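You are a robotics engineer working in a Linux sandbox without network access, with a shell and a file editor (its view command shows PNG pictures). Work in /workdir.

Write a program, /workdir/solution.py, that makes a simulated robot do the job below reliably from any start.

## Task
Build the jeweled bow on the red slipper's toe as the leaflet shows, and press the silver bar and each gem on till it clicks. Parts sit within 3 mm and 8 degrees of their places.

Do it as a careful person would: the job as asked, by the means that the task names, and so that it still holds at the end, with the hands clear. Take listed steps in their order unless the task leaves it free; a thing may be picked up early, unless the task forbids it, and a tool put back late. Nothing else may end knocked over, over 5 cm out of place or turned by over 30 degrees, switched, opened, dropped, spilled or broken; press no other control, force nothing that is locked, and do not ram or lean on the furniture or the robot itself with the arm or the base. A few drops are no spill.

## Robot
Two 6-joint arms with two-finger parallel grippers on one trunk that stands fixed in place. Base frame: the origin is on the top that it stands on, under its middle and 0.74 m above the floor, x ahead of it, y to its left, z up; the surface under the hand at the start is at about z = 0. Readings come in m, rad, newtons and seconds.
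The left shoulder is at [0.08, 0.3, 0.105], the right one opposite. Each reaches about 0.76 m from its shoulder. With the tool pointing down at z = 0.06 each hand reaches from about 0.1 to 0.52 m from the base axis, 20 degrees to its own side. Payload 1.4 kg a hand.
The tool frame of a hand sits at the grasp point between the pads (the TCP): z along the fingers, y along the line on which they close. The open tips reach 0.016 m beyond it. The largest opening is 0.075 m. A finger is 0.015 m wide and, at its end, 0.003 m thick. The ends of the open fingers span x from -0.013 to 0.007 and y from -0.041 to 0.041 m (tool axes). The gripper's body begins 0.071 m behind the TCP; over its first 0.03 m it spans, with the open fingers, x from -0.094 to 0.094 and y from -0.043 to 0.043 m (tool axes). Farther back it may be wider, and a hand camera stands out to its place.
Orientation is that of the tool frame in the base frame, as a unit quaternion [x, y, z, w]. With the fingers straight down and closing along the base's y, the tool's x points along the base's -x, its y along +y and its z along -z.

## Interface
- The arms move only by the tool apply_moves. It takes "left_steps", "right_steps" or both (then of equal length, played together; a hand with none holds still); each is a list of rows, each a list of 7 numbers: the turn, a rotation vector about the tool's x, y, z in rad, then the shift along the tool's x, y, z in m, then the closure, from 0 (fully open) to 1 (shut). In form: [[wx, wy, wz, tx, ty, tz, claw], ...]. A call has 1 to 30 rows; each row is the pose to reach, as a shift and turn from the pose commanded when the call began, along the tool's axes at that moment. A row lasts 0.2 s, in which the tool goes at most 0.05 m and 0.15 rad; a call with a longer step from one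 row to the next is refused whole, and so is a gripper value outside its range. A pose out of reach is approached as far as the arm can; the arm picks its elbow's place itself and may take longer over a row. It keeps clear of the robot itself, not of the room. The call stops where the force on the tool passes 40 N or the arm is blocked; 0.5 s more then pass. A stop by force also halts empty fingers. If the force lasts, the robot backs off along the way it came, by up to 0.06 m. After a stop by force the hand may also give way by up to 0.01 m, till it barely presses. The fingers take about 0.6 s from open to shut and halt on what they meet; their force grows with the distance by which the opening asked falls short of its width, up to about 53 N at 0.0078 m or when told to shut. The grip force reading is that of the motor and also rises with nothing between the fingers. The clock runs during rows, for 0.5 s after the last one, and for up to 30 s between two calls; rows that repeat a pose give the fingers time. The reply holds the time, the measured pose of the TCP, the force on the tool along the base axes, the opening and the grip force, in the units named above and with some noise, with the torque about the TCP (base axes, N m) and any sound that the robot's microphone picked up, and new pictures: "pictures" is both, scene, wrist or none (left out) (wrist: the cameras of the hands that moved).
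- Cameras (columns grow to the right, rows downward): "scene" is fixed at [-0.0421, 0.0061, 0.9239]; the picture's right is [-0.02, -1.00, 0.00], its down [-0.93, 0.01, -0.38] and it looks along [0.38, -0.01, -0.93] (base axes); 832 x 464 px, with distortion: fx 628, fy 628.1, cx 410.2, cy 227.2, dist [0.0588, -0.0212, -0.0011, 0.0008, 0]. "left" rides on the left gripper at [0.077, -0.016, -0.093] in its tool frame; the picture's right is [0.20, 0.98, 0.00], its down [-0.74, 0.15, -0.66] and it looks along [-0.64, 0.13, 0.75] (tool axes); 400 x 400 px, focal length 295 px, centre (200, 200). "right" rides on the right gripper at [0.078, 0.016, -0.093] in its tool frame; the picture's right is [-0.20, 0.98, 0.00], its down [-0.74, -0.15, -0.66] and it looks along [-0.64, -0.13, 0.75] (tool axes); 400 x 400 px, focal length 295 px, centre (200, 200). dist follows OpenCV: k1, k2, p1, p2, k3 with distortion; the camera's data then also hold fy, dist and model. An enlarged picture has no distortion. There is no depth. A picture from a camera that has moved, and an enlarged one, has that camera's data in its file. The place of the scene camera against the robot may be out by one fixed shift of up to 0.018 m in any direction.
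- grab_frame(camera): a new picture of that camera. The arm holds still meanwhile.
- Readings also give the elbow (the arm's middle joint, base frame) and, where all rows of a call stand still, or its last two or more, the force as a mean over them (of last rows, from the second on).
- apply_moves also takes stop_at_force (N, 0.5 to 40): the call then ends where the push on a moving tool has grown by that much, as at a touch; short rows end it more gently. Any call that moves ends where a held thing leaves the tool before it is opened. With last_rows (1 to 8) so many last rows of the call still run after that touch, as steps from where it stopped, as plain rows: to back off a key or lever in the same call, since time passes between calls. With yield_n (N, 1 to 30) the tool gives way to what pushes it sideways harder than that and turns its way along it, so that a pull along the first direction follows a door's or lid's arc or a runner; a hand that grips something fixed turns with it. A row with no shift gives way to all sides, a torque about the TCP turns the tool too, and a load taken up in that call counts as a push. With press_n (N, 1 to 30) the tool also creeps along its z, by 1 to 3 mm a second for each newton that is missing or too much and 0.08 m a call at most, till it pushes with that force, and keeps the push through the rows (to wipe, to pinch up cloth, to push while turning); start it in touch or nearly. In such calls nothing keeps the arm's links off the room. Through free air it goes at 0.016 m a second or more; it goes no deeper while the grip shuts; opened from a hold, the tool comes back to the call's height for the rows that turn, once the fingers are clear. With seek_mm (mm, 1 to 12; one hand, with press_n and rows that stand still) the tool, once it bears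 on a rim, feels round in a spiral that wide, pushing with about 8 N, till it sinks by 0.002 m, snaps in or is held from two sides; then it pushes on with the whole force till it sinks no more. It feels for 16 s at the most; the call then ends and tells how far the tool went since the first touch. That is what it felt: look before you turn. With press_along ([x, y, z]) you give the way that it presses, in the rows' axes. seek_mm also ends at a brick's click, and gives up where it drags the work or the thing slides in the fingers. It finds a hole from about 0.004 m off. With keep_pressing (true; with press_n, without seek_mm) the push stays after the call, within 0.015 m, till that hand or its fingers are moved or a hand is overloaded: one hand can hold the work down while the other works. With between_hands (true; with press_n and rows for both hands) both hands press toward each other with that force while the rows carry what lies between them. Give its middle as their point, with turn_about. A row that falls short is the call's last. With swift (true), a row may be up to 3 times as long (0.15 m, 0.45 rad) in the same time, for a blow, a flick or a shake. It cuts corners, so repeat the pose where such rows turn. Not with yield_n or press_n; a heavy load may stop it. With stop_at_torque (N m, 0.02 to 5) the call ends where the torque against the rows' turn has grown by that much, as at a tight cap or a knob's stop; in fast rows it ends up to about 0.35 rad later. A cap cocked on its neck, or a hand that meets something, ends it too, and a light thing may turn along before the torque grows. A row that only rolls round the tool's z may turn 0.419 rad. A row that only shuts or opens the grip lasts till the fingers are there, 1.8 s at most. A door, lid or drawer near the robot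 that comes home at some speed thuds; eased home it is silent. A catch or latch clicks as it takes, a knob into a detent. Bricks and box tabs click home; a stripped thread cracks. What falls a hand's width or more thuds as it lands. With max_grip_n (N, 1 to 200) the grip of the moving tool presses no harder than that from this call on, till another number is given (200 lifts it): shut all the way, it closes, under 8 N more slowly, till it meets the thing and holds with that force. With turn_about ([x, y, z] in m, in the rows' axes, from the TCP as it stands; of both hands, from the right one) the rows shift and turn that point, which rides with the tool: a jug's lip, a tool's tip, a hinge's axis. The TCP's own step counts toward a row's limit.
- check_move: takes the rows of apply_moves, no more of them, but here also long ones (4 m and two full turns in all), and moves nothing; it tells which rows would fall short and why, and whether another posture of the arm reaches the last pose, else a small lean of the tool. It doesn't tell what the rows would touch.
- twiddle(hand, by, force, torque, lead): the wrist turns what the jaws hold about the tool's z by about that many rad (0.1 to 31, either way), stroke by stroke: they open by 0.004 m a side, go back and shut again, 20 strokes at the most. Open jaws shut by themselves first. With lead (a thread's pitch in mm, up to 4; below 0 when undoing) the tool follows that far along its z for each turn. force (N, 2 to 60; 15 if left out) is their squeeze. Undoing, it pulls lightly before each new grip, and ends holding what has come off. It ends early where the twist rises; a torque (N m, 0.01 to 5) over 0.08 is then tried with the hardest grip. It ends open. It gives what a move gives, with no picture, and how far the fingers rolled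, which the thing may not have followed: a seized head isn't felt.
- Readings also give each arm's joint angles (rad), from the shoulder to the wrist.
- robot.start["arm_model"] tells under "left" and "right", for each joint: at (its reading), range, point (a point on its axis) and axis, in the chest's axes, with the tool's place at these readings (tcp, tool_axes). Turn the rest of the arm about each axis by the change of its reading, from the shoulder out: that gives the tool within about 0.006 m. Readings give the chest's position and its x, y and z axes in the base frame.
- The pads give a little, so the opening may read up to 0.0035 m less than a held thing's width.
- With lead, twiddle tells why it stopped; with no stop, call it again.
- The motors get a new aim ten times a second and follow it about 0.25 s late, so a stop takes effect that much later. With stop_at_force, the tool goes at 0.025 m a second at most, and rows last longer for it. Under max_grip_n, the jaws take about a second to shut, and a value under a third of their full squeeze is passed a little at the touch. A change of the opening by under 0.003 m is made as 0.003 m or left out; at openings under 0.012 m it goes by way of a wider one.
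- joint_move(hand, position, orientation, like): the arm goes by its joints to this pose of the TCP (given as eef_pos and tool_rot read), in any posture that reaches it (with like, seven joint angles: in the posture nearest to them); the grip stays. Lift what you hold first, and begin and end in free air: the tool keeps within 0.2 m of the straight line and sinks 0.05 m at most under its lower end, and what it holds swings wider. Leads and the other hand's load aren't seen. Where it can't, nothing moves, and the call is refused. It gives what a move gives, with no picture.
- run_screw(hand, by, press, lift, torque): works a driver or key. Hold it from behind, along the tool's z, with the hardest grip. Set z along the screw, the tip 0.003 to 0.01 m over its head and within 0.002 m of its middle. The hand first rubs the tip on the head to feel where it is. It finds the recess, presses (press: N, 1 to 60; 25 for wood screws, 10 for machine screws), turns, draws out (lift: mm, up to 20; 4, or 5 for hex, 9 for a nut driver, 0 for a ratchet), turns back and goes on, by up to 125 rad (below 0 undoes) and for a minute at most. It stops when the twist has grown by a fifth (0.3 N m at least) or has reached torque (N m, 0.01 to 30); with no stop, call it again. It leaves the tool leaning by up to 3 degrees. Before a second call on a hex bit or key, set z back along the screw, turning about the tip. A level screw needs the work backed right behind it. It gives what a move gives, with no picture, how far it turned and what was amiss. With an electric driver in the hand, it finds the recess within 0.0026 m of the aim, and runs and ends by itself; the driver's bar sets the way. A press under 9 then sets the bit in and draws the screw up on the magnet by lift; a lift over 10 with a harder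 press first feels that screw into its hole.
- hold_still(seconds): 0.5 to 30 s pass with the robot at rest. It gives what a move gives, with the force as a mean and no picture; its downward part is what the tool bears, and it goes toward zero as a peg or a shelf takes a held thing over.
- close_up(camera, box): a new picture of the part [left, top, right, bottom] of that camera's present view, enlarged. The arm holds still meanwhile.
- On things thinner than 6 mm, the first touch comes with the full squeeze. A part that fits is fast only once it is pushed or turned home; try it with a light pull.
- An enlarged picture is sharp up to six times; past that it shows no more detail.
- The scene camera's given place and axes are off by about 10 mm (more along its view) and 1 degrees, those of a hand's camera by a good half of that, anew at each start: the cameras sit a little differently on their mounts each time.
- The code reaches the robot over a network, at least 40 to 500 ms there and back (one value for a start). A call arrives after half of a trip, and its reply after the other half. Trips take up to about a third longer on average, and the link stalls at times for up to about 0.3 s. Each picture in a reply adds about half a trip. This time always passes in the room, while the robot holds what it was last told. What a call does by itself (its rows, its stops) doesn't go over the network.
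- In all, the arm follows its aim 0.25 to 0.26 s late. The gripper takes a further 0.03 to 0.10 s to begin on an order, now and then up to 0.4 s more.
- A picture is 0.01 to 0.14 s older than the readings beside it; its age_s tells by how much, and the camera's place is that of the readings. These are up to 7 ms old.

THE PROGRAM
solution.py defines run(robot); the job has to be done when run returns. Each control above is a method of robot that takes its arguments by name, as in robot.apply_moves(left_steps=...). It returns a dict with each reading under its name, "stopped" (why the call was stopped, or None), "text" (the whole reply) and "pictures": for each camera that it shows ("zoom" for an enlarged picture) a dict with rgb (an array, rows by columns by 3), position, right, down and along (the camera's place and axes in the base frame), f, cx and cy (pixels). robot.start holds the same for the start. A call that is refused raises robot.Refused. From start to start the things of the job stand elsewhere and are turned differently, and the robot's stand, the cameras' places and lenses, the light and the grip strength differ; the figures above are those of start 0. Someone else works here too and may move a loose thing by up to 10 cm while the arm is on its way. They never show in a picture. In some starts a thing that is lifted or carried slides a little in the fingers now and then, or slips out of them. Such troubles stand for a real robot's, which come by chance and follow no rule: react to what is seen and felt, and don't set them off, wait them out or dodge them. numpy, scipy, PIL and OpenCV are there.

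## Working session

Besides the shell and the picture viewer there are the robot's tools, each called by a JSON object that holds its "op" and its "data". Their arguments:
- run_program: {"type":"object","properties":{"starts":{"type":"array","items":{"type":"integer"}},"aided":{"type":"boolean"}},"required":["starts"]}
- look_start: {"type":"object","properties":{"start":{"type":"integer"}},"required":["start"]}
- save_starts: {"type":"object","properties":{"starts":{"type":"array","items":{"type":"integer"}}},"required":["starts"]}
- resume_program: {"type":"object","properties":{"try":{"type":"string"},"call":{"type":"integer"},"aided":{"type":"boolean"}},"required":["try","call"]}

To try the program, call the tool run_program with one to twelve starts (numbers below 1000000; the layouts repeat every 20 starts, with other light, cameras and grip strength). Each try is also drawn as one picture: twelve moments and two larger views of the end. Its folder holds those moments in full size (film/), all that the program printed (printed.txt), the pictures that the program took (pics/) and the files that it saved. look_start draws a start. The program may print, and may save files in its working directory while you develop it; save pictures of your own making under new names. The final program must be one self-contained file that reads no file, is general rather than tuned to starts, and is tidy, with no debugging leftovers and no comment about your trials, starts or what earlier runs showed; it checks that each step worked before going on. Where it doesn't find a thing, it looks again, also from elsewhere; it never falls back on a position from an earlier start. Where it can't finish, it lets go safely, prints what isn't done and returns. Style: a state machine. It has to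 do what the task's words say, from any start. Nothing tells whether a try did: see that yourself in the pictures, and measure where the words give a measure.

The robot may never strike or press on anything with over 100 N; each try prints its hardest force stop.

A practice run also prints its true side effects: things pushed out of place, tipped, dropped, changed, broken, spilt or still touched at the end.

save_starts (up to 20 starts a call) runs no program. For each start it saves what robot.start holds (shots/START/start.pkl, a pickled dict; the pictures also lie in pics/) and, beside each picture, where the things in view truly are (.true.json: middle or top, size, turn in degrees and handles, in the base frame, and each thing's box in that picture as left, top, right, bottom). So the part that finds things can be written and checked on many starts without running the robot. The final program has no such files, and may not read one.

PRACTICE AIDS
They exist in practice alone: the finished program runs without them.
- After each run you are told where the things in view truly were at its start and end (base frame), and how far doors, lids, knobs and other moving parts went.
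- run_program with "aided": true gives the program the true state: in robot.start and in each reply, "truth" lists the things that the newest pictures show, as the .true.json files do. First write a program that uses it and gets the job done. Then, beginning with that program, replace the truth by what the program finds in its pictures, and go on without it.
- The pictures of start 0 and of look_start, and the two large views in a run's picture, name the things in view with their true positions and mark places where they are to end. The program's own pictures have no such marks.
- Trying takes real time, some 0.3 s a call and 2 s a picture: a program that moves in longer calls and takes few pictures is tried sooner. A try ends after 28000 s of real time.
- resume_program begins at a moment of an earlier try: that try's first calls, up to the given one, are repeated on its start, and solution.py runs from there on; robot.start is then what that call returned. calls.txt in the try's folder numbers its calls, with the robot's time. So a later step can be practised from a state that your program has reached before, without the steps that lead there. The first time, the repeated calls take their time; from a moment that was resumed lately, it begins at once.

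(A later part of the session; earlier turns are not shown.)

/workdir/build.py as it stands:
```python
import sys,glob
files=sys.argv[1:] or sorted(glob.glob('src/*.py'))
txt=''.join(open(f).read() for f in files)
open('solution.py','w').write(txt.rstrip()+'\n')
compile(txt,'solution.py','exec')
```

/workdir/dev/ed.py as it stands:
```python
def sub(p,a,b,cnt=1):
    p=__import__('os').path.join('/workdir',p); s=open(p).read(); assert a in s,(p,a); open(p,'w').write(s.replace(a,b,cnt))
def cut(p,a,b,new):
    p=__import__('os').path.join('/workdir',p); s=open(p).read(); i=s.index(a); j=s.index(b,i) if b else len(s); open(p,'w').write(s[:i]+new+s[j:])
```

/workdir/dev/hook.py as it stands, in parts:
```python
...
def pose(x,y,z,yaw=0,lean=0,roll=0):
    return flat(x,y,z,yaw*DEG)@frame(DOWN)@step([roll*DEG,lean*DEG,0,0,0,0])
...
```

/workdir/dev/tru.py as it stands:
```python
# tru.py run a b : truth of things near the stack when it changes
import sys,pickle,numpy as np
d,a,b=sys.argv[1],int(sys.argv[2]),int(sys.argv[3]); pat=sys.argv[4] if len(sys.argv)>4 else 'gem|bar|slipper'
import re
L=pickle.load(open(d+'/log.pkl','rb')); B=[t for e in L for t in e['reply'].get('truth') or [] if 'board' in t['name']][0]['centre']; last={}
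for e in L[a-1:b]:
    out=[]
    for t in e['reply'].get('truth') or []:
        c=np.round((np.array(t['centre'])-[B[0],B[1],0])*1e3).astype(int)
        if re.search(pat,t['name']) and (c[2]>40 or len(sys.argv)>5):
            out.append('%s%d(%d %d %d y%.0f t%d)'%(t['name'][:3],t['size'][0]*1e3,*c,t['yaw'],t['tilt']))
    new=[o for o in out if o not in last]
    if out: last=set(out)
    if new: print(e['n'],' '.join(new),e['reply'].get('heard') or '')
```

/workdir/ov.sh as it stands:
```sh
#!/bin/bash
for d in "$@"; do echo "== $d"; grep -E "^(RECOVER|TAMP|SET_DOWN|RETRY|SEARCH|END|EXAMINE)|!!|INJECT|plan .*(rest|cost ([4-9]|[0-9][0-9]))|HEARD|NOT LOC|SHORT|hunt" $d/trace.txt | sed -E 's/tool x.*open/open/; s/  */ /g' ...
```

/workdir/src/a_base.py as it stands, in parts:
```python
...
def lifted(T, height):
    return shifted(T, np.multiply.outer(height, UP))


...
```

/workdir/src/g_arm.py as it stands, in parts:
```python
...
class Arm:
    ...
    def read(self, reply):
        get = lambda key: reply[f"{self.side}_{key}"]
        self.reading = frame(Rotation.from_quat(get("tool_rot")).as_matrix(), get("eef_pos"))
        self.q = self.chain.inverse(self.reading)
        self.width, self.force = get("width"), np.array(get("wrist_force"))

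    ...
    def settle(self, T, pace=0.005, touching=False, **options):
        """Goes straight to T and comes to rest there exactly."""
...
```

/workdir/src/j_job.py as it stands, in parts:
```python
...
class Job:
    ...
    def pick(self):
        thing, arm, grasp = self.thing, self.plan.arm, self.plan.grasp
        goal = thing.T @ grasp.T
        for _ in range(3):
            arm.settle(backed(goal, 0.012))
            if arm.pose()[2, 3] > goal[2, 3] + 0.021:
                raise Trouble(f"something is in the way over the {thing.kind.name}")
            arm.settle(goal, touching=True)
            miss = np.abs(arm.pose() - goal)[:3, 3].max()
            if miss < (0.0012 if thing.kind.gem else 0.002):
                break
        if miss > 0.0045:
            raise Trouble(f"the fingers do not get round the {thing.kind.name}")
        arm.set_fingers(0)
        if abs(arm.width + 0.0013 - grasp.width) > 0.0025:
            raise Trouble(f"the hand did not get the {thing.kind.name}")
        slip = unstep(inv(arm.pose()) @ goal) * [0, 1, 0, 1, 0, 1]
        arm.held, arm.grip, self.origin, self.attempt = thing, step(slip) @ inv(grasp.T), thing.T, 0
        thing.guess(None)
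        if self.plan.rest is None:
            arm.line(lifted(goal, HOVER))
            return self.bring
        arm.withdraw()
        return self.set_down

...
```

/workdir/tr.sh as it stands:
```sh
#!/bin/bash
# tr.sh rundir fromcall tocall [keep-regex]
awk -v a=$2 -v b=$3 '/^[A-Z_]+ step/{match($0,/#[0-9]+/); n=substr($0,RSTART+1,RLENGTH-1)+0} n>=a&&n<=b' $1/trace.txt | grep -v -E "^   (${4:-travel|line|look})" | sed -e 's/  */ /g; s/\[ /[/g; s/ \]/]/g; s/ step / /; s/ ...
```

```bash
cd /workdir && ./tr.sh runs/026_start313 210 246 'look' | cut -c1-135; python3 dev/tru.py runs/026_start313 210 246 'leaflet' all | head
```

```text
SEARCH 8 #210
 travel #211 r to [-55.4 -507.2 193.4] off [2.7 3.0 -1.5 0.6 -0.1 -0.0] F [3.9 0.6 2.5] w 50.3 
 travel #212 l to [78.2 -67.9 124.3] off [-0.4 5.0 1.4 0.5 -0.5 0.2] F [-3.2 1.7 -1.1] w 50.3 
 noticed blue gem [151.2 -86.4 6.]
LOCATE 8 #212
 travel #213 l to [149.4 -91.7 67.7] off [0.8 -0.3 -3.2 -0.5 0.5 0.5] F [5.7 -2.4 0.7] w 50.3 
 gem_pose blue gem 1 mid [150.8 -86.9 6.9] tilt 142 az -173 miss 0.5 lead 0.36
 thing o079 blue gem 0.9 232 moved [-0.5 -0.4 0.6 3.0 -1.4 4.7] at [150.5 -87.4 7.4] tilt 144 yaw 13
 travel #215 l to [145. -86.4 69.1] off [-0.9 -3.4 -4.4 0.6 0.5 -0.2] F [9.6 -3.5 2.5] w 50.3 
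 gem_pose blue gem 2 mid [150.4 -87.4 7.6] tilt 150 az -164 miss 0.7 lead 0.29
 gem_pose blue gem 1 mid [151.0 -87.8 7.0] tilt 150 az -164 miss 0.7 lead 0.18
 thing o081 blue gem 0.9 238 moved [0.4 -0.2 0.0 1.5 6.5 -3.6] at [150.2 -87.4 8.0] tilt 144 yaw 15
 travel #217 l to [148.3 -92.6 69.7] off [2.4 2.0 5.1 -0.7 -0.6 -0.1] F [-1.9 2.1 -0.4] w 50.3 
 gem_pose blue gem 2 mid [150.7 -87.6 7.3] tilt 150 az -164 miss 0.7 lead 0.19
 gem_pose blue gem 1 mid [151. -87.2 6.9] tilt 142 az -173 miss 0.6 lead 0.27
 thing o083 blue gem 0.9 241 moved [0.3 -0.7 0.0 1.7 6.2 -4.1] at [150.4 -87.9 7.7] tilt 144 yaw 14
THINK 8 #218
 plan left cost 22.1 tool x [-0.8 -0.0 -0.5] z [0.5 -0.0 -0.8] open 21 rest [-71.6 -161.0 22.9] tilt 95 0.4s
APPROACH 8 #218
 travel #219 l to [144.0 -83.9 48.8] off [0.0 -2.9 -4.1 0.4 0.5 0.1] F [4. -2.4 -0.2] w 20.3 
 gem_pose blue gem 2 mid [150.8 -87.4 7.0] tilt 142 az -173 miss 0.6 lead 0.36
 gem_pose blue gem 1 mid [151.0 -87.4 6.9] tilt 142 az -173 miss 0.5 lead 0.23
 thing o085 blue gem 0.9 226 moved [-0.3 0.0 0.0 3.1 -0.5 5.2] at [150.6 -87.4 7.0] tilt 143 yaw 14
PICK 8 #221
 settle #222 l to [144.3 -84.9 30.3] off [0.7 -0.0 2.5 0. -0.5 -0.1] F [0.1 -0.1 0.6] w 20.3 
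 settle #223 l to [144.3 -86.2 18.4] off [0.7 -1.1 3.1 -0.3 -0.1 0.0] F [0.8 0.1 1.3] w 20.3 
 settle #224 l to [144.3 -84.9 30.3] off [-0.9 -0.0 -4.2 0.1 0.7 0.1] F [-0.2 0.3 -1.1] w 20.3 
 settle #225 l to [144.3 -86.2 18.4] off [1.8 -0.4 4.6 -0.3 -0.6 -0.0] F [3.2 -1.5 1.2] w 20.3 
 settle #226 l to [144.3 -84.9 30.3] off [-0.4 0.5 -1.9 0.1 0.2 -0.0] F [0.3 0.1 -1.4] w 20.3 
 settle #227 l to [144.3 -86.2 18.4] off [0.7 -0.7 5.1 -0.1 -0.5 -0.] F [0.2 1.1 -1.6] w 20.3 
 !! Trouble('the fingers do not get round the blue gem')
RECOVER 8 #227
 line #228 l to [145.0 -87.0 53.5] off [-0.6 -0.1 -6.6 0.2 0.7 0.0] F [-0.1 -1. -2.5] w 20.3 
LOCATE 8 #228
 travel #229 l to [145.7 -90.2 68.8] off [0.8 1.4 7.9 -0.7 -1.2 0.4] F [-5.6 3.1 -1.5] w 50.3 
 gem_pose blue gem 1 mid [150.8 -87.4 6.9] tilt 142 az -173 miss 0.7 lead 0.24
 thing o087 blue gem 0.9 203 moved [-0.3 -0.1 0.3 3.6 -0.5 5.4] at [150.5 -87.5 7.2] tilt 143 yaw 15
 travel #231 l to [146.9 -83.2 68.9] off [0.5 -3.1 7.6 -0.1 -1.2 -0.0] F [-4.1 1. -1.3] w 50.3 
 gem_pose blue gem 2 mid [150.8 -87.4 6.9] tilt 142 az -173 miss 0.7 lead 0.32
 gem_pose blue gem 1 mid [150.8 -87.5 6.9] tilt 150 az -147 miss 0.7 lead 0.10
 thing o089 blue gem 1.0 248 moved [-0.1 -0.1 -0.1 4.0 0.7 4.3] at [150.6 -87.5 6.9] tilt 142 yaw 14
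 travel #233 l to [145.8 -90.3 68.6] off [1.7 2.7 -2.2 -0.2 0.5 -0.2] F [2.5 -1.1 0.2] w 50.3 
 gem_pose blue gem 2 mid [150.8 -87.2 7.4] tilt 142 az -160 miss 0.7 lead 0.28
 gem_pose blue gem 1 mid [150.8 -87.1 7.0] tilt 150 az -164 miss 0.7 lead 0.11
 thing o091 blue gem 0.9 202 moved [-0.1 -0.8 0.1 3.9 -0.0 -7.5] at [150.5 -87.3 7.5] tilt 143 yaw 15
THINK 8 #234
 plan left cost 22.7 tool x [-0.7 -0.2 -0.5] z [0.4 0.4 -0.8] open 21 rest [-71.6 -161.0 22.9] tilt 95 0.4s
APPROACH 8 #234
 travel #235 l to [147.7 -98.6 48.8] off [0.9 0.7 7.5 -0.9 -0.4 -0.2] F [-5.5 4.3 -1.6] w 20.3 
 gem_pose blue gem 2 mid [151.2 -87.1 6.8] tilt 150 az 180 miss 0.6 lead 0.21
 gem_pose blue gem 1 mid [151.2 -87.3 6.9] tilt 150 az 180 miss 0.5 lead 0.37
 thing o093 blue gem 0.9 229 moved [0.2 0.0 -0.3 -4.1 5.2 0.1] at [150.9 -87.5 6.9] tilt 145 yaw -20
PICK 8 #237
 settle #238 l to [146.4 -95.6 30.4] off [1.2 -0.8 3.5 -0.3 -0.5 0.0] F [-0.7 1. -1.1] w 20.3 
 settle #239 l to [145.2 -93.2 18.7] off [-1. -0.2 6.0 0.0 -0.2 -0.1] F [-0.3 0.5 1.1] w 20.3 
 settle #240 l to [146.4 -95.6 30.4] off [-0.6 -0.3 1.0 -0.0 -0.0 -0.0] F [-4.8 3.2 -0.6] w 20.3 
 settle #241 l to [145.2 -93.2 18.7] off [-0.7 -0.0 5.5 -0.1 -0.2 -0.2] F [-3.7 2.4 0.7] w 20.3 
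 settle #242 l to [146.4 -95.6 30.4] off [-1.1 0.3 1. 0.0 0.1 -0.0] F [0.9 -1. -0.5] w 20.3 
 settle #243 l to [145.2 -93.2 18.7] off [-0.9 0.6 3.8 0.1 -0.1 -0.1] F [-0.6 0.7 0.7] w 20.3 
 line #245 l to [144.2 -92.8 52.6] off [-0.5 0.2 -8.4 0.3 0.6 -0.0] F [-1.5 1.2 -2.8] w 11.3 
SET_DOWN 8 #245
 travel #247 l to [-71.8 -161.9 68.5] off [3.8 0.4 -4.8 0.4 -0.5 0.7] F [2.5 -2.4 -0.3] w 11.3 
 held o095 0.9 207 moved [0.4 0.0 0.8 -4.8 3.8 0.2] at [-2.6 0.0 16.1]
 settle #249 l to [-71.8 -161.9 37.7] off [1.1 -0.1 0.2 -0.0 -0.0 -0.0] F [-1.9 2.7 1.] w 11.3 
 line #251 l to [-71.8 -161.9 68.5] off [-0.2 0.5 -8.1 0.7 0.4 -0.2] F [-0.7 0.7 -2.3] w 20.3 
210 bow420(255 -52 133 y-91 t0) 
241 bow420(256 -52 133 y-91 t0) 
242 bow420(256 -52 133 y-90 t0) 
```

```bash
cd /workdir && python3 - <<'E'
exec(open('/workdir/dev/ed.py').read())
j='src/j_job.py'
sub(j,'''        goal = thing.T @ grasp.T
        for _ in range(3):''','''        goal, deeper = thing.T @ grasp.T, 0.0
        for _ in range(3):''')
sub(j,'''            arm.settle(goal, touching=True)
            miss = np.abs(arm.pose() - goal)[:3, 3].max()
''','''            arm.settle(lifted(goal, -deeper), touching=True)
            miss = np.abs(arm.pose() - goal)[:3, 3].max()
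            deeper = np.clip(deeper + 0.7 * (arm.pose() - goal)[2, 3], 0, 0.004)
''')
E
mkdir -p keep/src_027 && cp src/*.py keep/src_027/ && python3 build.py src/*.py dev/hook.py && python3 -c "import solution"
```

```text
(no output)
```

{"op": "run_program", "data": {"starts": [400,402,403,404,405,406,407,408,409,410,411,412], "aided": true}}

```text
start 400: the program ran to its end; ended at 563 s after 232 calls; force stops 0; side effects: none; picture: runs/027_start400/film.png
truly, at the start (base frame, m): ribbon tail piece middle [0.295, 0.135, 0.023], turned -90.0 degrees; large bow middle [0.425, 0.2, 0.024], turned -90.0 degrees; small bow middle [0.435, -0.18, 0.023], turned -90.0 degrees; setting bar middle [0.31, 0.23, 0.024], turned 0.0 degrees; square gem middle [0.361, -0.061, 0.018], turned 27.0 degrees; round gem middle [0.225, -0.272, 0.006], turned -150.0 degrees; round gem middle [0.267, -0.159, 0.021], turned 159.0 degrees; round gem middle [0.477, -0.252, 0.018], turned -75.0 degrees; round gem middle [0.471, 0.075, 0.018], turned 159.0 degrees; bow leaflet middle [0.614, 0.104, 0.133], turned -86.0 degrees; flat glitter slipper middle [0.36, 0.01, 0.048], turned -90.0 degrees; bow work board middle [0.36, 0.01, 0.014], turned -90.0 degrees
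truly, at the end (base frame, m): ribbon tail piece middle [0.276, 0.009, 0.064], turned -90.0 degrees; large bow middle [0.296, 0.009, 0.07], turned 90.0 degrees; small bow middle [0.296, 0.009, 0.077], turned -90.0 degrees; setting bar middle [0.296, 0.009, 0.085], turned -89.0 degrees; square gem middle [0.296, 0.009, 0.092], turned -88.0 degrees; round gem middle [0.296, 0.029, 0.092], turned -104.0 degrees; round gem middle [0.296, -0.01, 0.092], turned -164.0 degrees; round gem middle [0.297, -0.028, 0.092], turned -43.0 degrees; round gem middle [0.295, 0.046, 0.092], turned -13.0 degrees; flat glitter slipper middle [0.358, 0.011, 0.048], turned -89.0 degrees; bow work board middle [0.36, 0.01, 0.014], turned -90.0 degrees; bow leaflet middle [0.614, 0.104, 0.133], turned -86.0 degrees
Setback: the hand did not get the blue gem

start 402: the program ran to its end; ended at 594 s after 257 calls; force stops 0; side effects: none; picture: runs/027_start402/film.png
truly, at the start (base frame, m): ribbon tail piece middle [0.295, 0.335, 0.023], turned -90.0 degrees; large bow middle [0.425, 0.4, 0.024], turned -90.0 degrees; setting bar middle [0.31, 0.43, 0.024], turned 0.0 degrees; square gem middle [0.409, 0.286, 0.018], turned -69.0 degrees; round gem middle [0.293, -0.042, 0.021], turned -75.0 degrees; round gem middle [0.326, -0.066, 0.018], turned -170.0 degrees; round gem middle [0.233, -0.019, 0.006], turned -88.0 degrees; flat glitter slipper middle [0.36, 0.21, 0.048], turned -90.0 degrees; bow work board middle [0.36, 0.21, 0.014], turned -90.0 degrees; bow leaflet middle [0.607, 0.225, 0.133], turned -86.0 degrees
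truly, at the end (base frame, m): ribbon tail piece middle [0.277, 0.211, 0.064], turned -91.0 degrees; large bow middle [0.297, 0.21, 0.07], turned -91.0 degrees; small bow middle [0.297, 0.21, 0.077], turned -91.0 degrees; setting bar middle [0.297, 0.21, 0.085], turned -91.0 degrees; square gem middle [0.297, 0.21, 0.092], turned -1.0 degrees; round gem middle [0.296, 0.191, 0.092], turned -46.0 degrees; round gem middle [0.297, 0.23, 0.092], turned -106.0 degrees; round gem middle [0.297, 0.247, 0.092], turned -166.0 degrees; round gem middle [0.296, 0.173, 0.092], turned -166.0 degrees; flat glitter slipper middle [0.359, 0.209, 0.048], turned -91.0 degrees; bow work board middle [0.36, 0.21, 0.014], turned -90.0 degrees; bow leaflet middle [0.607, 0.225, 0.133], turned -86.0 degrees
Setback: the left arm cannot reach there

start 403: the program ran to its end; ended at 536 s after 221 calls; force stops 0; side effects: none; picture: runs/027_start403/film.png
truly, at the start (base frame, m): ribbon tail piece middle [0.195, 0.435, 0.023], turned -90.0 degrees; large bow middle [0.325, 0.5, 0.024], turned -90.0 degrees; small bow middle [0.335, 0.12, 0.023], turned -90.0 degrees; setting bar middle [0.21, 0.53, 0.024], turned 0.0 degrees; square gem middle [0.242, 0.189, 0.021], turned 122.0 degrees; round gem middle [0.212, 0.069, 0.021], turned 155.0 degrees; round gem middle [0.093, 0.127, 0.006], turned 58.0 degrees; round gem middle [0.3, 0.017, 0.006], turned -155.0 degrees; round gem middle [0.369, 0.381, 0.018], turned -95.0 degrees; bow leaflet middle [0.501, 0.324, 0.133], turned -89.0 degrees; flat glitter slipper middle [0.26, 0.31, 0.048], turned -90.0 degrees; bow work board middle [0.26, 0.31, 0.014], turned -90.0 degrees
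truly, at the end (base frame, m): ribbon tail piece middle [0.177, 0.31, 0.064], turned -90.0 degrees; large bow middle [0.197, 0.31, 0.07], turned -88.0 degrees; small bow middle [0.197, 0.31, 0.077], turned 92.0 degrees; setting bar middle [0.197, 0.31, 0.085], turned 91.0 degrees; square gem middle [0.197, 0.31, 0.092], turned -89.0 degrees; round gem middle [0.197, 0.33, 0.092], turned 16.0 degrees; round gem middle [0.197, 0.291, 0.092], turned -44.0 degrees; round gem middle [0.198, 0.273, 0.092], turned 105.0 degrees; flat glitter slipper middle [0.259, 0.311, 0.048], turned -89.0 degrees; bow work board middle [0.26, 0.31, 0.014], turned -90.0 degrees; bow leaflet middle [0.501, 0.324, 0.133], turned -89.0 degrees

start 404: the program ran to its end; ended at 671 s after 268 calls; force stops 0; side effects: none; picture: runs/027_start404/film.png
truly, at the start (base frame, m): ribbon tail piece middle [0.295, 0.435, 0.023], turned -90.0 degrees; large bow middle [0.425, 0.5, 0.024], turned -90.0 degrees; small bow middle [0.435, 0.12, 0.023], turned -90.0 degrees; setting bar middle [0.31, 0.53, 0.024], turned 0.0 degrees; square gem middle [0.496, 0.146, 0.006], turned 159.0 degrees; round gem middle [0.231, 0.13, 0.006], turned 45.0 degrees; round gem middle [0.363, 0.036, 0.018], turned -132.0 degrees; round gem middle [0.421, 0.044, 0.018], turned 162.0 degrees; round gem middle [0.404, 0.39, 0.018], turned -85.0 degrees; flat glitter slipper middle [0.36, 0.31, 0.048], turned -90.0 degrees; bow work board middle [0.36, 0.31, 0.014], turned -90.0 degrees
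truly, at the end (base frame, m): ribbon tail piece middle [0.275, 0.31, 0.064], turned -90.0 degrees; large bow middle [0.295, 0.31, 0.07], turned -90.0 degrees; small bow middle [0.295, 0.31, 0.077], turned -90.0 degrees; setting bar middle [0.295, 0.31, 0.085], turned -91.0 degrees; square gem middle [0.295, 0.31, 0.092], turned 179.0 degrees; round gem middle [0.295, 0.291, 0.092], turned 135.0 degrees; round gem middle [0.295, 0.33, 0.092], turned -15.0 degrees; round gem middle [0.296, 0.347, 0.092], turned 165.0 degrees; round gem middle [0.295, 0.273, 0.092], turned -106.0 degrees; flat glitter slipper middle [0.357, 0.31, 0.048], turned -90.0 degrees; bow work board middle [0.36, 0.31, 0.014], turned -90.0 degrees

start 405: the program ran to its end; ended at 620 s after 270 calls; force stops 0; side effects: none; picture: runs/027_start405/film.png
truly, at the start (base frame, m): ribbon tail piece middle [0.245, 0.335, 0.023], turned -90.0 degrees; large bow middle [0.375, 0.4, 0.024], turned -90.0 degrees; small bow middle [0.385, 0.02, 0.023], turned -90.0 degrees; setting bar middle [0.26, 0.43, 0.024], turned 0.0 degrees; square gem middle [0.373, 0.31, 0.018], turned 18.0 degrees; round gem middle [0.327, -0.043, 0.018], turned -29.0 degrees; round gem middle [0.22, 0.119, 0.02], turned -125.0 degrees; round gem middle [0.184, 0.006, 0.006], turned -102.0 degrees; round gem middle [0.314, 0.272, 0.018], turned -60.0 degrees; flat glitter slipper middle [0.31, 0.21, 0.048], turned -90.0 degrees; bow work board middle [0.31, 0.21, 0.014], turned -90.0 degrees; bow leaflet middle [0.559, 0.336, 0.133], turned -93.0 degrees
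truly, at the end (base frame, m): ribbon tail piece middle [0.232, 0.21, 0.064], turned -90.0 degrees; large bow middle [0.252, 0.21, 0.07], turned -90.0 degrees; small bow middle [0.252, 0.21, 0.077], turned -90.0 degrees; setting bar middle [0.252, 0.21, 0.085], turned -90.0 degrees; square gem middle [0.252, 0.21, 0.092], turned -90.0 degrees; round gem middle [0.251, 0.191, 0.092], turned 45.0 degrees; round gem middle [0.252, 0.23, 0.092], turned 45.0 degrees; round gem middle [0.251, 0.173, 0.092], turned 166.0 degrees; round gem middle [0.252, 0.247, 0.092], turned 106.0 degrees; flat glitter slipper middle [0.314, 0.21, 0.048], turned -90.0 degrees; bow work board middle [0.31, 0.21, 0.014], turned -90.0 degrees; bow leaflet middle [0.559, 0.336, 0.133], turned -93.0 degrees

start 406: the program ran to its end; ended at 627 s after 225 calls; force stops 0; side effects: none; picture: runs/027_start406/film.png
truly, at the start (base frame, m): ribbon tail piece middle [0.245, 0.185, 0.023], turned -90.0 degrees; large bow middle [0.375, 0.25, 0.024], turned -90.0 degrees; small bow middle [0.385, -0.13, 0.023], turned -90.0 degrees; setting bar middle [0.26, 0.28, 0.024], turned 0.0 degrees; square gem middle [0.368, -0.052, 0.018], turned 178.0 degrees; round gem middle [0.192, -0.126, 0.018], turned -116.0 degrees; round gem middle [0.343, -0.196, 0.018], turned -43.0 degrees; round gem middle [0.182, -0.06, 0.006], turned 98.0 degrees; round gem middle [0.401, 0.167, 0.018], turned 60.0 degrees; bow leaflet middle [0.555, 0.119, 0.133], turned -91.0 degrees; flat glitter slipper middle [0.31, 0.06, 0.048], turned -90.0 degrees; bow work board middle [0.31, 0.06, 0.014], turned -90.0 degrees
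truly, at the end (base frame, m): ribbon tail piece middle [0.227, 0.06, 0.064], turned -90.0 degrees; large bow middle [0.247, 0.06, 0.07], turned 90.0 degrees; small bow middle [0.247, 0.06, 0.077], turned -90.0 degrees; setting bar middle [0.247, 0.059, 0.085], turned -91.0 degrees; square gem middle [0.247, 0.059, 0.092], turned 179.0 degrees; round gem middle [0.247, 0.04, 0.092], turned 14.0 degrees; round gem middle [0.247, 0.079, 0.092], turned 13.0 degrees; round gem middle [0.183, -0.062, 0.006], turned 100.0 degrees; round gem middle [0.248, 0.096, 0.092], turned -16.0 degrees; flat glitter slipper middle [0.309, 0.059, 0.048], turned -90.0 degrees; bow work board middle [0.31, 0.06, 0.014], turned -90.0 degrees; bow leaflet middle [0.555, 0.119, 0.133], turned -91.0 degrees
Setback: no hand can take the green gem where it lies
Setback: the left arm has no free way
Setback: no hand can take the blue gem where it lies
Setback: no hand can take the blue gem where it lies
Setback: no hand can take the blue gem where it lies
Setback: no hand can take the blue gem where it lies
Setback: no hand can take the blue gem where it lies
Setback: no hand can take the blue gem where it lies
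Setback: no hand can take the blue gem where it lies
Setback: no hand can take the blue gem where it lies
Setback: no hand can take the blue gem where it lies
Setback: no hand can take the blue gem where it lies
Not done: the blue gem is not fitted

start 407: the program ran to its end; ended at 572 s after 239 calls; force stops 0; side effects: none; picture: runs/027_start407/film.png
truly, at the start (base frame, m): ribbon tail piece middle [0.295, 0.335, 0.023], turned -90.0 degrees; large bow middle [0.425, 0.4, 0.024], turned -90.0 degrees; small bow middle [0.435, 0.02, 0.023], turned -90.0 degrees; setting bar middle [0.31, 0.43, 0.024], turned 0.0 degrees; round gem middle [0.268, 0.019, 0.021], turned 157.0 degrees; round gem middle [0.32, -0.018, 0.021], turned -66.0 degrees; round gem middle [0.395, -0.115, 0.006], turned -45.0 degrees; round gem middle [0.476, -0.003, 0.018], turned -168.0 degrees; flat glitter slipper middle [0.36, 0.21, 0.048], turned -90.0 degrees; bow work board middle [0.36, 0.21, 0.014], turned -90.0 degrees; bow leaflet middle [0.62, 0.23, 0.133], turned -88.0 degrees
truly, at the end (base frame, m): ribbon tail piece middle [0.278, 0.214, 0.064], turned -91.0 degrees; large bow middle [0.298, 0.213, 0.07], turned -91.0 degrees; small bow middle [0.298, 0.213, 0.077], turned -91.0 degrees; setting bar middle [0.298, 0.213, 0.085], turned -92.0 degrees; square gem middle [0.298, 0.213, 0.092], turned -2.0 degrees; round gem middle [0.298, 0.194, 0.092], turned -167.0 degrees; round gem middle [0.299, 0.233, 0.092], turned 133.0 degrees; round gem middle [0.297, 0.176, 0.092], turned -105.0 degrees; round gem middle [0.299, 0.25, 0.092], turned -166.0 degrees; flat glitter slipper middle [0.36, 0.211, 0.048], turned -92.0 degrees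; bow work board middle [0.36, 0.21, 0.014], turned -90.0 degrees; bow leaflet middle [0.62, 0.23, 0.133], turned -88.0 degrees

start 408: the program ran to its end; ended at 568 s after 251 calls; force stops 0; side effects: none; picture: runs/027_start408/film.png
truly, at the start (base frame, m): ribbon tail piece middle [0.195, 0.435, 0.023], turned -90.0 degrees; large bow middle [0.325, 0.5, 0.024], turned -90.0 degrees; small bow middle [0.335, 0.12, 0.023], turned -90.0 degrees; setting bar middle [0.21, 0.53, 0.024], turned 0.0 degrees; square gem middle [0.407, 0.121, 0.006], turned 12.0 degrees; round gem middle [0.272, 0.04, 0.018], turned 137.0 degrees; round gem middle [0.163, 0.085, 0.021], turned 157.0 degrees; round gem middle [0.289, 0.243, 0.018], turned 135.0 degrees; bow leaflet middle [0.517, 0.297, 0.133], turned -91.0 degrees; flat glitter slipper middle [0.26, 0.31, 0.048], turned -90.0 degrees; bow work board middle [0.26, 0.31, 0.014], turned -90.0 degrees
truly, at the end (base frame, m): ribbon tail piece middle [0.175, 0.312, 0.064], turned -90.0 degrees; large bow middle [0.195, 0.312, 0.07], turned -90.0 degrees; small bow middle [0.195, 0.312, 0.077], turned 90.0 degrees; setting bar middle [0.195, 0.312, 0.085], turned 91.0 degrees; square gem middle [0.195, 0.312, 0.092], turned -179.0 degrees; round gem middle [0.195, 0.293, 0.092], turned 20.0 degrees; round gem middle [0.195, 0.332, 0.092], turned -105.0 degrees; round gem middle [0.196, 0.275, 0.092], turned -133.0 degrees; round gem middle [0.195, 0.349, 0.092], turned -74.0 degrees; flat glitter slipper middle [0.257, 0.312, 0.048], turned -90.0 degrees; bow work board middle [0.26, 0.31, 0.014], turned -90.0 degrees; bow leaflet middle [0.518, 0.297, 0.133], turned -91.0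 degrees

start 409: the program ran to its end; ended at 481 s after 195 calls; force stops 0; side effects: none; picture: runs/027_start409/film.png
truly, at the start (base frame, m): ribbon tail piece middle [0.295, 0.385, 0.023], turned -90.0 degrees; large bow middle [0.425, 0.45, 0.024], turned -90.0 degrees; small bow middle [0.435, 0.07, 0.023], turned -90.0 degrees; setting bar middle [0.31, 0.48, 0.024], turned 0.0 degrees; square gem middle [0.341, 0.157, 0.021], turned -26.0 degrees; round gem middle [0.292, -0.012, 0.018], turned 65.0 degrees; round gem middle [0.285, 0.173, 0.018], turned 119.0 degrees; round gem middle [0.259, 0.111, 0.021], turned -95.0 degrees; round gem middle [0.369, 0.347, 0.018], turned 110.0 degrees; flat glitter slipper middle [0.36, 0.26, 0.048], turned -90.0 degrees; bow work board middle [0.36, 0.26, 0.014], turned -90.0 degrees; bow leaflet middle [0.619, 0.347, 0.133], turned -90.0 degrees
truly, at the end (base frame, m): ribbon tail piece middle [0.276, 0.262, 0.064], turned -91.0 degrees; large bow middle [0.296, 0.262, 0.07], turned -91.0 degrees; small bow middle [0.296, 0.262, 0.077], turned -92.0 degrees; setting bar middle [0.296, 0.261, 0.085], turned -92.0 degrees; square gem middle [0.296, 0.261, 0.092], turned -92.0 degrees; round gem middle [0.295, 0.242, 0.092], turned 103.0 degrees; round gem middle [0.297, 0.281, 0.092], turned -75.0 degrees; round gem middle [0.295, 0.224, 0.092], turned -15.0 degrees; round gem middle [0.297, 0.298, 0.092], turned 44.0 degrees; flat glitter slipper middle [0.358, 0.26, 0.048], turned -91.0 degrees; bow work board middle [0.36, 0.26, 0.014], turned -90.0 degrees; bow leaflet middle [0.619, 0.347, 0.133], turned -90.0 degrees

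start 410: the program ran to its end; ended at 721 s after 259 calls; force stops 0; side effects: none; picture: runs/027_start410/film.png
truly, at the start (base frame, m): ribbon tail piece middle [0.295, 0.335, 0.023], turned -90.0 degrees; large bow middle [0.425, 0.4, 0.024], turned -90.0 degrees; small bow middle [0.435, 0.02, 0.023], turned -90.0 degrees; setting bar middle [0.31, 0.43, 0.024], turned 0.0 degrees; square gem middle [0.396, 0.102, 0.018], turned 90.0 degrees; round gem middle [0.439, -0.069, 0.018], turned 4.0 degrees; round gem middle [0.313, 0.103, 0.021], turned -117.0 degrees; flat glitter slipper middle [0.36, 0.21, 0.048], turned -90.0 degrees; bow work board middle [0.36, 0.21, 0.014], turned -90.0 degrees; bow leaflet middle [0.621, 0.251, 0.133], turned -92.0 degrees
truly, at the end (base frame, m): ribbon tail piece middle [0.279, 0.211, 0.064], turned -92.0 degrees; large bow middle [0.299, 0.21, 0.07], turned -91.0 degrees; small bow middle [0.299, 0.21, 0.077], turned -91.0 degrees; setting bar middle [0.298, 0.21, 0.085], turned -91.0 degrees; square gem middle [0.298, 0.21, 0.092], turned 180.0 degrees; round gem middle [0.299, 0.229, 0.092], turned 13.0 degrees; round gem middle [0.298, 0.19, 0.092], turned 43.0 degrees; round gem middle [0.298, 0.173, 0.092], turned 164.0 degrees; round gem middle [0.299, 0.247, 0.092], turned 46.0 degrees; flat glitter slipper middle [0.36, 0.209, 0.048], turned -91.0 degrees; bow work board middle [0.36, 0.21, 0.014], turned -90.0 degrees; bow leaflet middle [0.621, 0.251, 0.133], turned -92.0 degrees
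Setback: the fingers do not get round the blue gem
Setback: the fingers do not get round the blue gem

start 411: the program ran to its end; ended at 530 s after 235 calls; force stops 0; side effects: none; picture: runs/027_start411/film.png
truly, at the start (base frame, m): ribbon tail piece middle [0.245, 0.435, 0.023], turned -90.0 degrees; large bow middle [0.375, 0.5, 0.024], turned -90.0 degrees; small bow middle [0.385, 0.12, 0.023], turned -90.0 degrees; setting bar middle [0.26, 0.53, 0.024], turned 0.0 degrees; square gem middle [0.326, 0.171, 0.019], turned -40.0 degrees; round gem middle [0.207, 0.227, 0.018], turned -169.0 degrees; round gem middle [0.199, 0.098, 0.02], turned 102.0 degrees; flat glitter slipper middle [0.31, 0.31, 0.048], turned -90.0 degrees; bow work board middle [0.31, 0.31, 0.014], turned -90.0 degrees
truly, at the end (base frame, m): ribbon tail piece middle [0.23, 0.31, 0.064], turned -91.0 degrees; large bow middle [0.25, 0.31, 0.07], turned -91.0 degrees; small bow middle [0.25, 0.31, 0.077], turned -91.0 degrees; setting bar middle [0.25, 0.31, 0.085], turned -91.0 degrees; square gem middle [0.25, 0.31, 0.092], turned -90.0 degrees; round gem middle [0.249, 0.291, 0.092], turned 104.0 degrees; round gem middle [0.25, 0.33, 0.092], turned 45.0 degrees; round gem middle [0.25, 0.347, 0.092], turned -166.0 degrees; round gem middle [0.249, 0.273, 0.092], turned -108.0 degrees; flat glitter slipper middle [0.312, 0.309, 0.048], turned -91.0 degrees; bow work board middle [0.31, 0.31, 0.014], turned -90.0 degrees

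start 412: the program ran to its end; ended at 489 s after 214 calls; force stops 0; side effects: none; picture: runs/027_start412/film.png
truly, at the start (base frame, m): ribbon tail piece middle [0.245, 0.435, 0.023], turned -90.0 degrees; large bow middle [0.375, 0.5, 0.024], turned -90.0 degrees; small bow middle [0.385, 0.12, 0.023], turned -90.0 degrees; setting bar middle [0.26, 0.53, 0.024], turned 0.0 degrees; square gem middle [0.362, 0.211, 0.018], turned -93.0 degrees; round gem middle [0.219, 0.134, 0.021], turned 55.0 degrees; round gem middle [0.179, 0.075, 0.006], turned -68.0 degrees; round gem middle [0.215, 0.044, 0.018], turned 5.0 degrees; round gem middle [0.312, 0.183, 0.021], turned 132.0 degrees; flat glitter slipper middle [0.31, 0.31, 0.048], turned -90.0 degrees; bow work board middle [0.31, 0.31, 0.014], turned -90.0 degrees; bow leaflet middle [0.559, 0.264, 0.133], turned -87.0 degrees
truly, at the end (base frame, m): ribbon tail piece middle [0.225, 0.311, 0.064], turned -91.0 degrees; large bow middle [0.244, 0.311, 0.07], turned -91.0 degrees; small bow middle [0.244, 0.311, 0.077], turned -91.0 degrees; setting bar middle [0.245, 0.311, 0.085], turned -91.0 degrees; square gem middle [0.245, 0.311, 0.092], turned -1.0 degrees; round gem middle [0.244, 0.292, 0.092], turned -47.0 degrees; round gem middle [0.245, 0.331, 0.092], turned -167.0 degrees; round gem middle [0.245, 0.348, 0.092], turned -45.0 degrees; round gem middle [0.244, 0.274, 0.092], turned 14.0 degrees; flat glitter slipper middle [0.307, 0.31, 0.048], turned -91.0 degrees; bow work board middle [0.31, 0.31, 0.014], turned -90.0 degrees; bow leaflet middle [0.559, 0.264, 0.133], turned -87.0 degrees
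```

```bash
cd /workdir && ls && wc -l src/*.py
```

```text
a.png
b.png
build.py
c.png
d.png
dev
keep
mont.py
ov.sh
pics
runs
sheet0.png
sheet1.png
shots
solution.py
src
start0
t1.py
tab.py
tr.sh
trace.txt
v.png
v2.png
   108 src/a_base.py
    76 src/b_kin.py
   190 src/c_shapes.py
   254 src/d_track.py
    83 src/e_find.py
   108 src/f_world.py
   407 src/g_arm.py
   392 src/h_see.py
   267 src/i_plan.py
   439 src/j_job.py
  2324 total
```

```bash
cd /workdir && ./ov.sh runs/027_start* 2>&1 | head -150
```

```text
== runs/027_start400
 plan right cost 4.0 open 34 seat x [-0. -0.98 -0.17] 0.3s
EXAMINE step 4 #112 t 277
TAMP step 4 #119 t 284
 plan right cost 36.2 open 23 rest [ -30. -235. 15.9] tilt 0 0.3s
 plan right cost 13.0 open 23 rest [ -30. -235. 15.9] tilt 0 0.4s
 !! Trouble('the hand did not get the blue gem')
RECOVER step 8 #209 t 505
END step 9 calls 232 pics 85 t 562.7 cpu 35 real 892
inserts: 1 1 1 1 1 1 1 1 1
== runs/027_start402
EXAMINE step 5 #126 t 282
 !! Trouble('the left arm cannot reach there')
RECOVER step 5 #130 t 284
 plan left cost 6.9 open 21 rest [ -71.4 -155.81 17.2 ] tilt 15 0.6s
SET_DOWN step 7 #203 t 463
END step 9 calls 257 pics 91 t 594.1 cpu 42 real 947
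inserts: 1 1 1 1 1 2 1 1 1
== runs/027_start403
SEARCH step 8 #176 t 403
SEARCH step 8 #178 t 408
SEARCH step 8 #179 t 413
SEARCH step 8 #180 t 416
SEARCH step 8 #181 t 419
SEARCH step 8 #182 t 421
SEARCH step 8 #183 t 424
SEARCH step 8 #184 t 427
SEARCH step 8 #185 t 430
SEARCH step 8 #186 t 433
SEARCH step 8 #194 t 466
END step 9 calls 221 pics 80 t 535.6 cpu 36 real 871
inserts: 1 1 1 2 1 1 1 1 1
== runs/027_start404
 plan left cost 27.6 open 24 rest [ -31.56 -160.83 25.83] tilt 105 0.5s
 plan left cost 9.3 open 24 rest [ -32.71 -156.56 19.25] tilt 30 0.3s
 plan left cost 30.6 open 24 rest [ -31.56 -160.83 25.83] tilt 105 0.5s
 plan left cost 12.6 open 24 rest [ -32.71 -156.56 19.25] tilt 30 0.3s
 plan left cost 31.7 open 24 rest [ -31.33 -159.95 27.56] tilt 125 0.4s
SET_DOWN step 4 #110 t 283
 plan left cost 20.8 open 24 rest [ -24.61 -158.11 24.61] tilt 95 0.5s
SET_DOWN step 4 #128 t 336
 plan left cost 2.7 open 24 rest [ -31.4 -155.81 17.63] tilt 15 0.4s
SET_DOWN step 4 #142 t 368
EXAMINE step 7 #231 t 586
TAMP step 7 #238 t 593
END step 9 calls 268 pics 99 t 670.8 cpu 43 real 986
inserts: 1 2 3 1 1 1 1 1 1
== runs/027_start405
 plan left cost 2.8 open 22 rest [ -50.47 -155.27 16.38] tilt 5 1.2s
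SET_DOWN step 5 #128 t 284
 plan left cost 38.5 open 21 rest [ -64.77 -151.98 24.16] tilt 105 1.0s
 #207 SHORT ["left hand would fall short: row 1 (row 1: the arm would meet the robot's body; short by 0.015 m and 0.0 rad; no clea
 plan left cost 43.5 open 21 rest [ -64.77 -151.98 24.16] tilt 105 1.5s
 #210 SHORT ["left hand would fall short: row 1 (row 1: the arm would meet the robot's body; short by 0.015 m and 0.0 rad; no clea
 plan right cost 43.3 open 21 rest [ -67.06 -180.09 24.71] tilt 110 1.5s
SET_DOWN step 8 #227 t 522
 plan left cost 3.2 open 21 rest [ -71.4 -155.81 17.2 ] tilt 15 1.0s
SET_DOWN step 8 #242 t 560
END step 9 calls 270 pics 97 t 620.2 cpu 49 real 982
inserts: 1 1 1 3 1 1 1 1 1
== runs/027_start406
 plan right cost 4.0 open 34 seat x [-0. -0.98 -0.17] 0.2s
 plan right cost 31.3 open 20 rest [ -29.61 -175.39 16.38] tilt 5 0.6s
 !! Trouble('no hand can take the green gem where it lies')
RECOVER step 6 #148 t 422
 plan right cost 27.4 open 20 rest [ -30.47 -175.27 16.38] tilt 5 0.6s
 plan left cost 8.5 open 21 rest [ -71.62 -115. 17.2 ] tilt 15 2.9s
SET_DOWN step 8 #209 t 590
 !! Trouble('the left arm has no free way')
RECOVER step 8 #209 t 590
 !! Trouble('no hand can take the blue gem where it lies')
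RECOVER step 8 #210 t 594
 !! Trouble('no hand can take the blue gem where it lies')
RECOVER step 8 #211 t 596
 !! Trouble('no hand can take the blue gem where it lies')
RECOVER step 8 #212 t 598
 !! Trouble('no hand can take the blue gem where it lies')
RECOVER step 8 #213 t 599
 !! Trouble('no hand can take the blue gem where it lies')
RECOVER step 8 #214 t 601
 !! Trouble('no hand can take the blue gem where it lies')
RECOVER step 8 #215 t 603
 !! Trouble('no hand can take the blue gem where it lies')
RECOVER step 8 #216 t 604
 !! Trouble('no hand can take the blue gem where it lies')
RECOVER step 8 #217 t 606
 !! Trouble('no hand can take the blue gem where it lies')
RECOVER step 8 #218 t 608
 !! Trouble('no hand can take the blue gem where it lies')
SET_DOWN step 8 #219 t 610
END step 8 calls 225 pics 80 t 626.6 cpu 49 real 898
inserts: 1 1 1 1 1 1 1 1 0
== runs/027_start407
SEARCH step 4 #81 t 187
SEARCH step 4 #83 t 192
SEARCH step 4 #84 t 197
SEARCH step 4 #85 t 200
SEARCH step 4 #86 t 202
SEARCH step 4 #87 t 205
SEARCH step 4 #88 t 209
 plan right cost 22.2 open 21 rest [ -65.6 -199.4 22.9] tilt 95 0.5s
SET_DOWN step 8 #195 t 468
 plan left cost 3.6 open 21 rest [ -71.4 -155.81 17.2 ] tilt 15 1.2s
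SET_DOWN step 8 #211 t 506
END step 9 calls 239 pics 88 t 572.0 cpu 37 real 864
inserts: 1 1 1 1 1 1 1 1 1
== runs/027_start408
 plan left cost 26.5 open 24 rest [ -31.56 -180.83 25.83] tilt 105 0.4s
SET_DOWN step 4 #104 t 243
 plan left cost 22.1 open 24 rest [ -25.6 -179.4 24.61] tilt 95 0.6s
SET_DOWN step 4 #119 t 278
 plan left cost 7.1 open 24 rest [ -32.29 -176.32 18.73] tilt 25 0.7s
SET_DOWN step 4 #133 t 305
EXAMINE step 7 #221 t 503
 #225 HEARD snap STOPPED None w 20.3
SEARCH step 8 #226 t 507
SEARCH step 8 #228 t 512
SEARCH step 8 #229 t 516
SEARCH step 8 #230 t 518
END step 9 calls 251 pics 89 t 568.2 cpu 39 real 993
inserts: 1 1 1 2 1 1 1 1 1
== runs/027_start409
SEARCH step 4 #83 t 206
SEARCH step 4 #85 t 211
END step 9 calls 195 pics 67 t 481.2 cpu 30 real 775
inserts: 1 1 1 1 1 1 1 1 1
== runs/027_start410
SEARCH step 4 #83 t 210
SEARCH step 4 #85 t 215
SEARCH step 4 #86 t 218
SEARCH step 4 #87 t 222
SEARCH step 4 #88 t 228
SEARCH step 4 #89 t 232
SEARCH step 4 #90 t 235
SEARCH step 4 #94 t 252
SEARCH step 4 #95 t 257
SEARCH step 4 #96 t 262
 look o039 left 1.00 22 moved [-0.13 0.19 0.04 0.01 0.03 -0.01] NOT LOCATED
SEARCH step 4 #97 t 266
SEARCH step 4 #98 t 271
SEARCH step 4 #99 t 274
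SEARCH step 4 #100 t 277
 plan left cost 4.1 open 23 seat x [-0.01 -0.98 0.17] 0.4s
 !! Trouble('the fingers do not get round the blue gem')
RECOVER step 8 #211 t 573
 plan left cost 6.9 open 23 seat x [-0.01 -0.98 0.17] 0.4s
 !! Trouble('the fingers do not get round the blue gem')
RECOVER step 8 #233 t 647
 plan left cost 8.0 open 23 seat x [ 0.01 0.87 -0.5 ] 0.5s
END step 9 calls 259 pics 100 t 721.0 cpu 41 real 993
```

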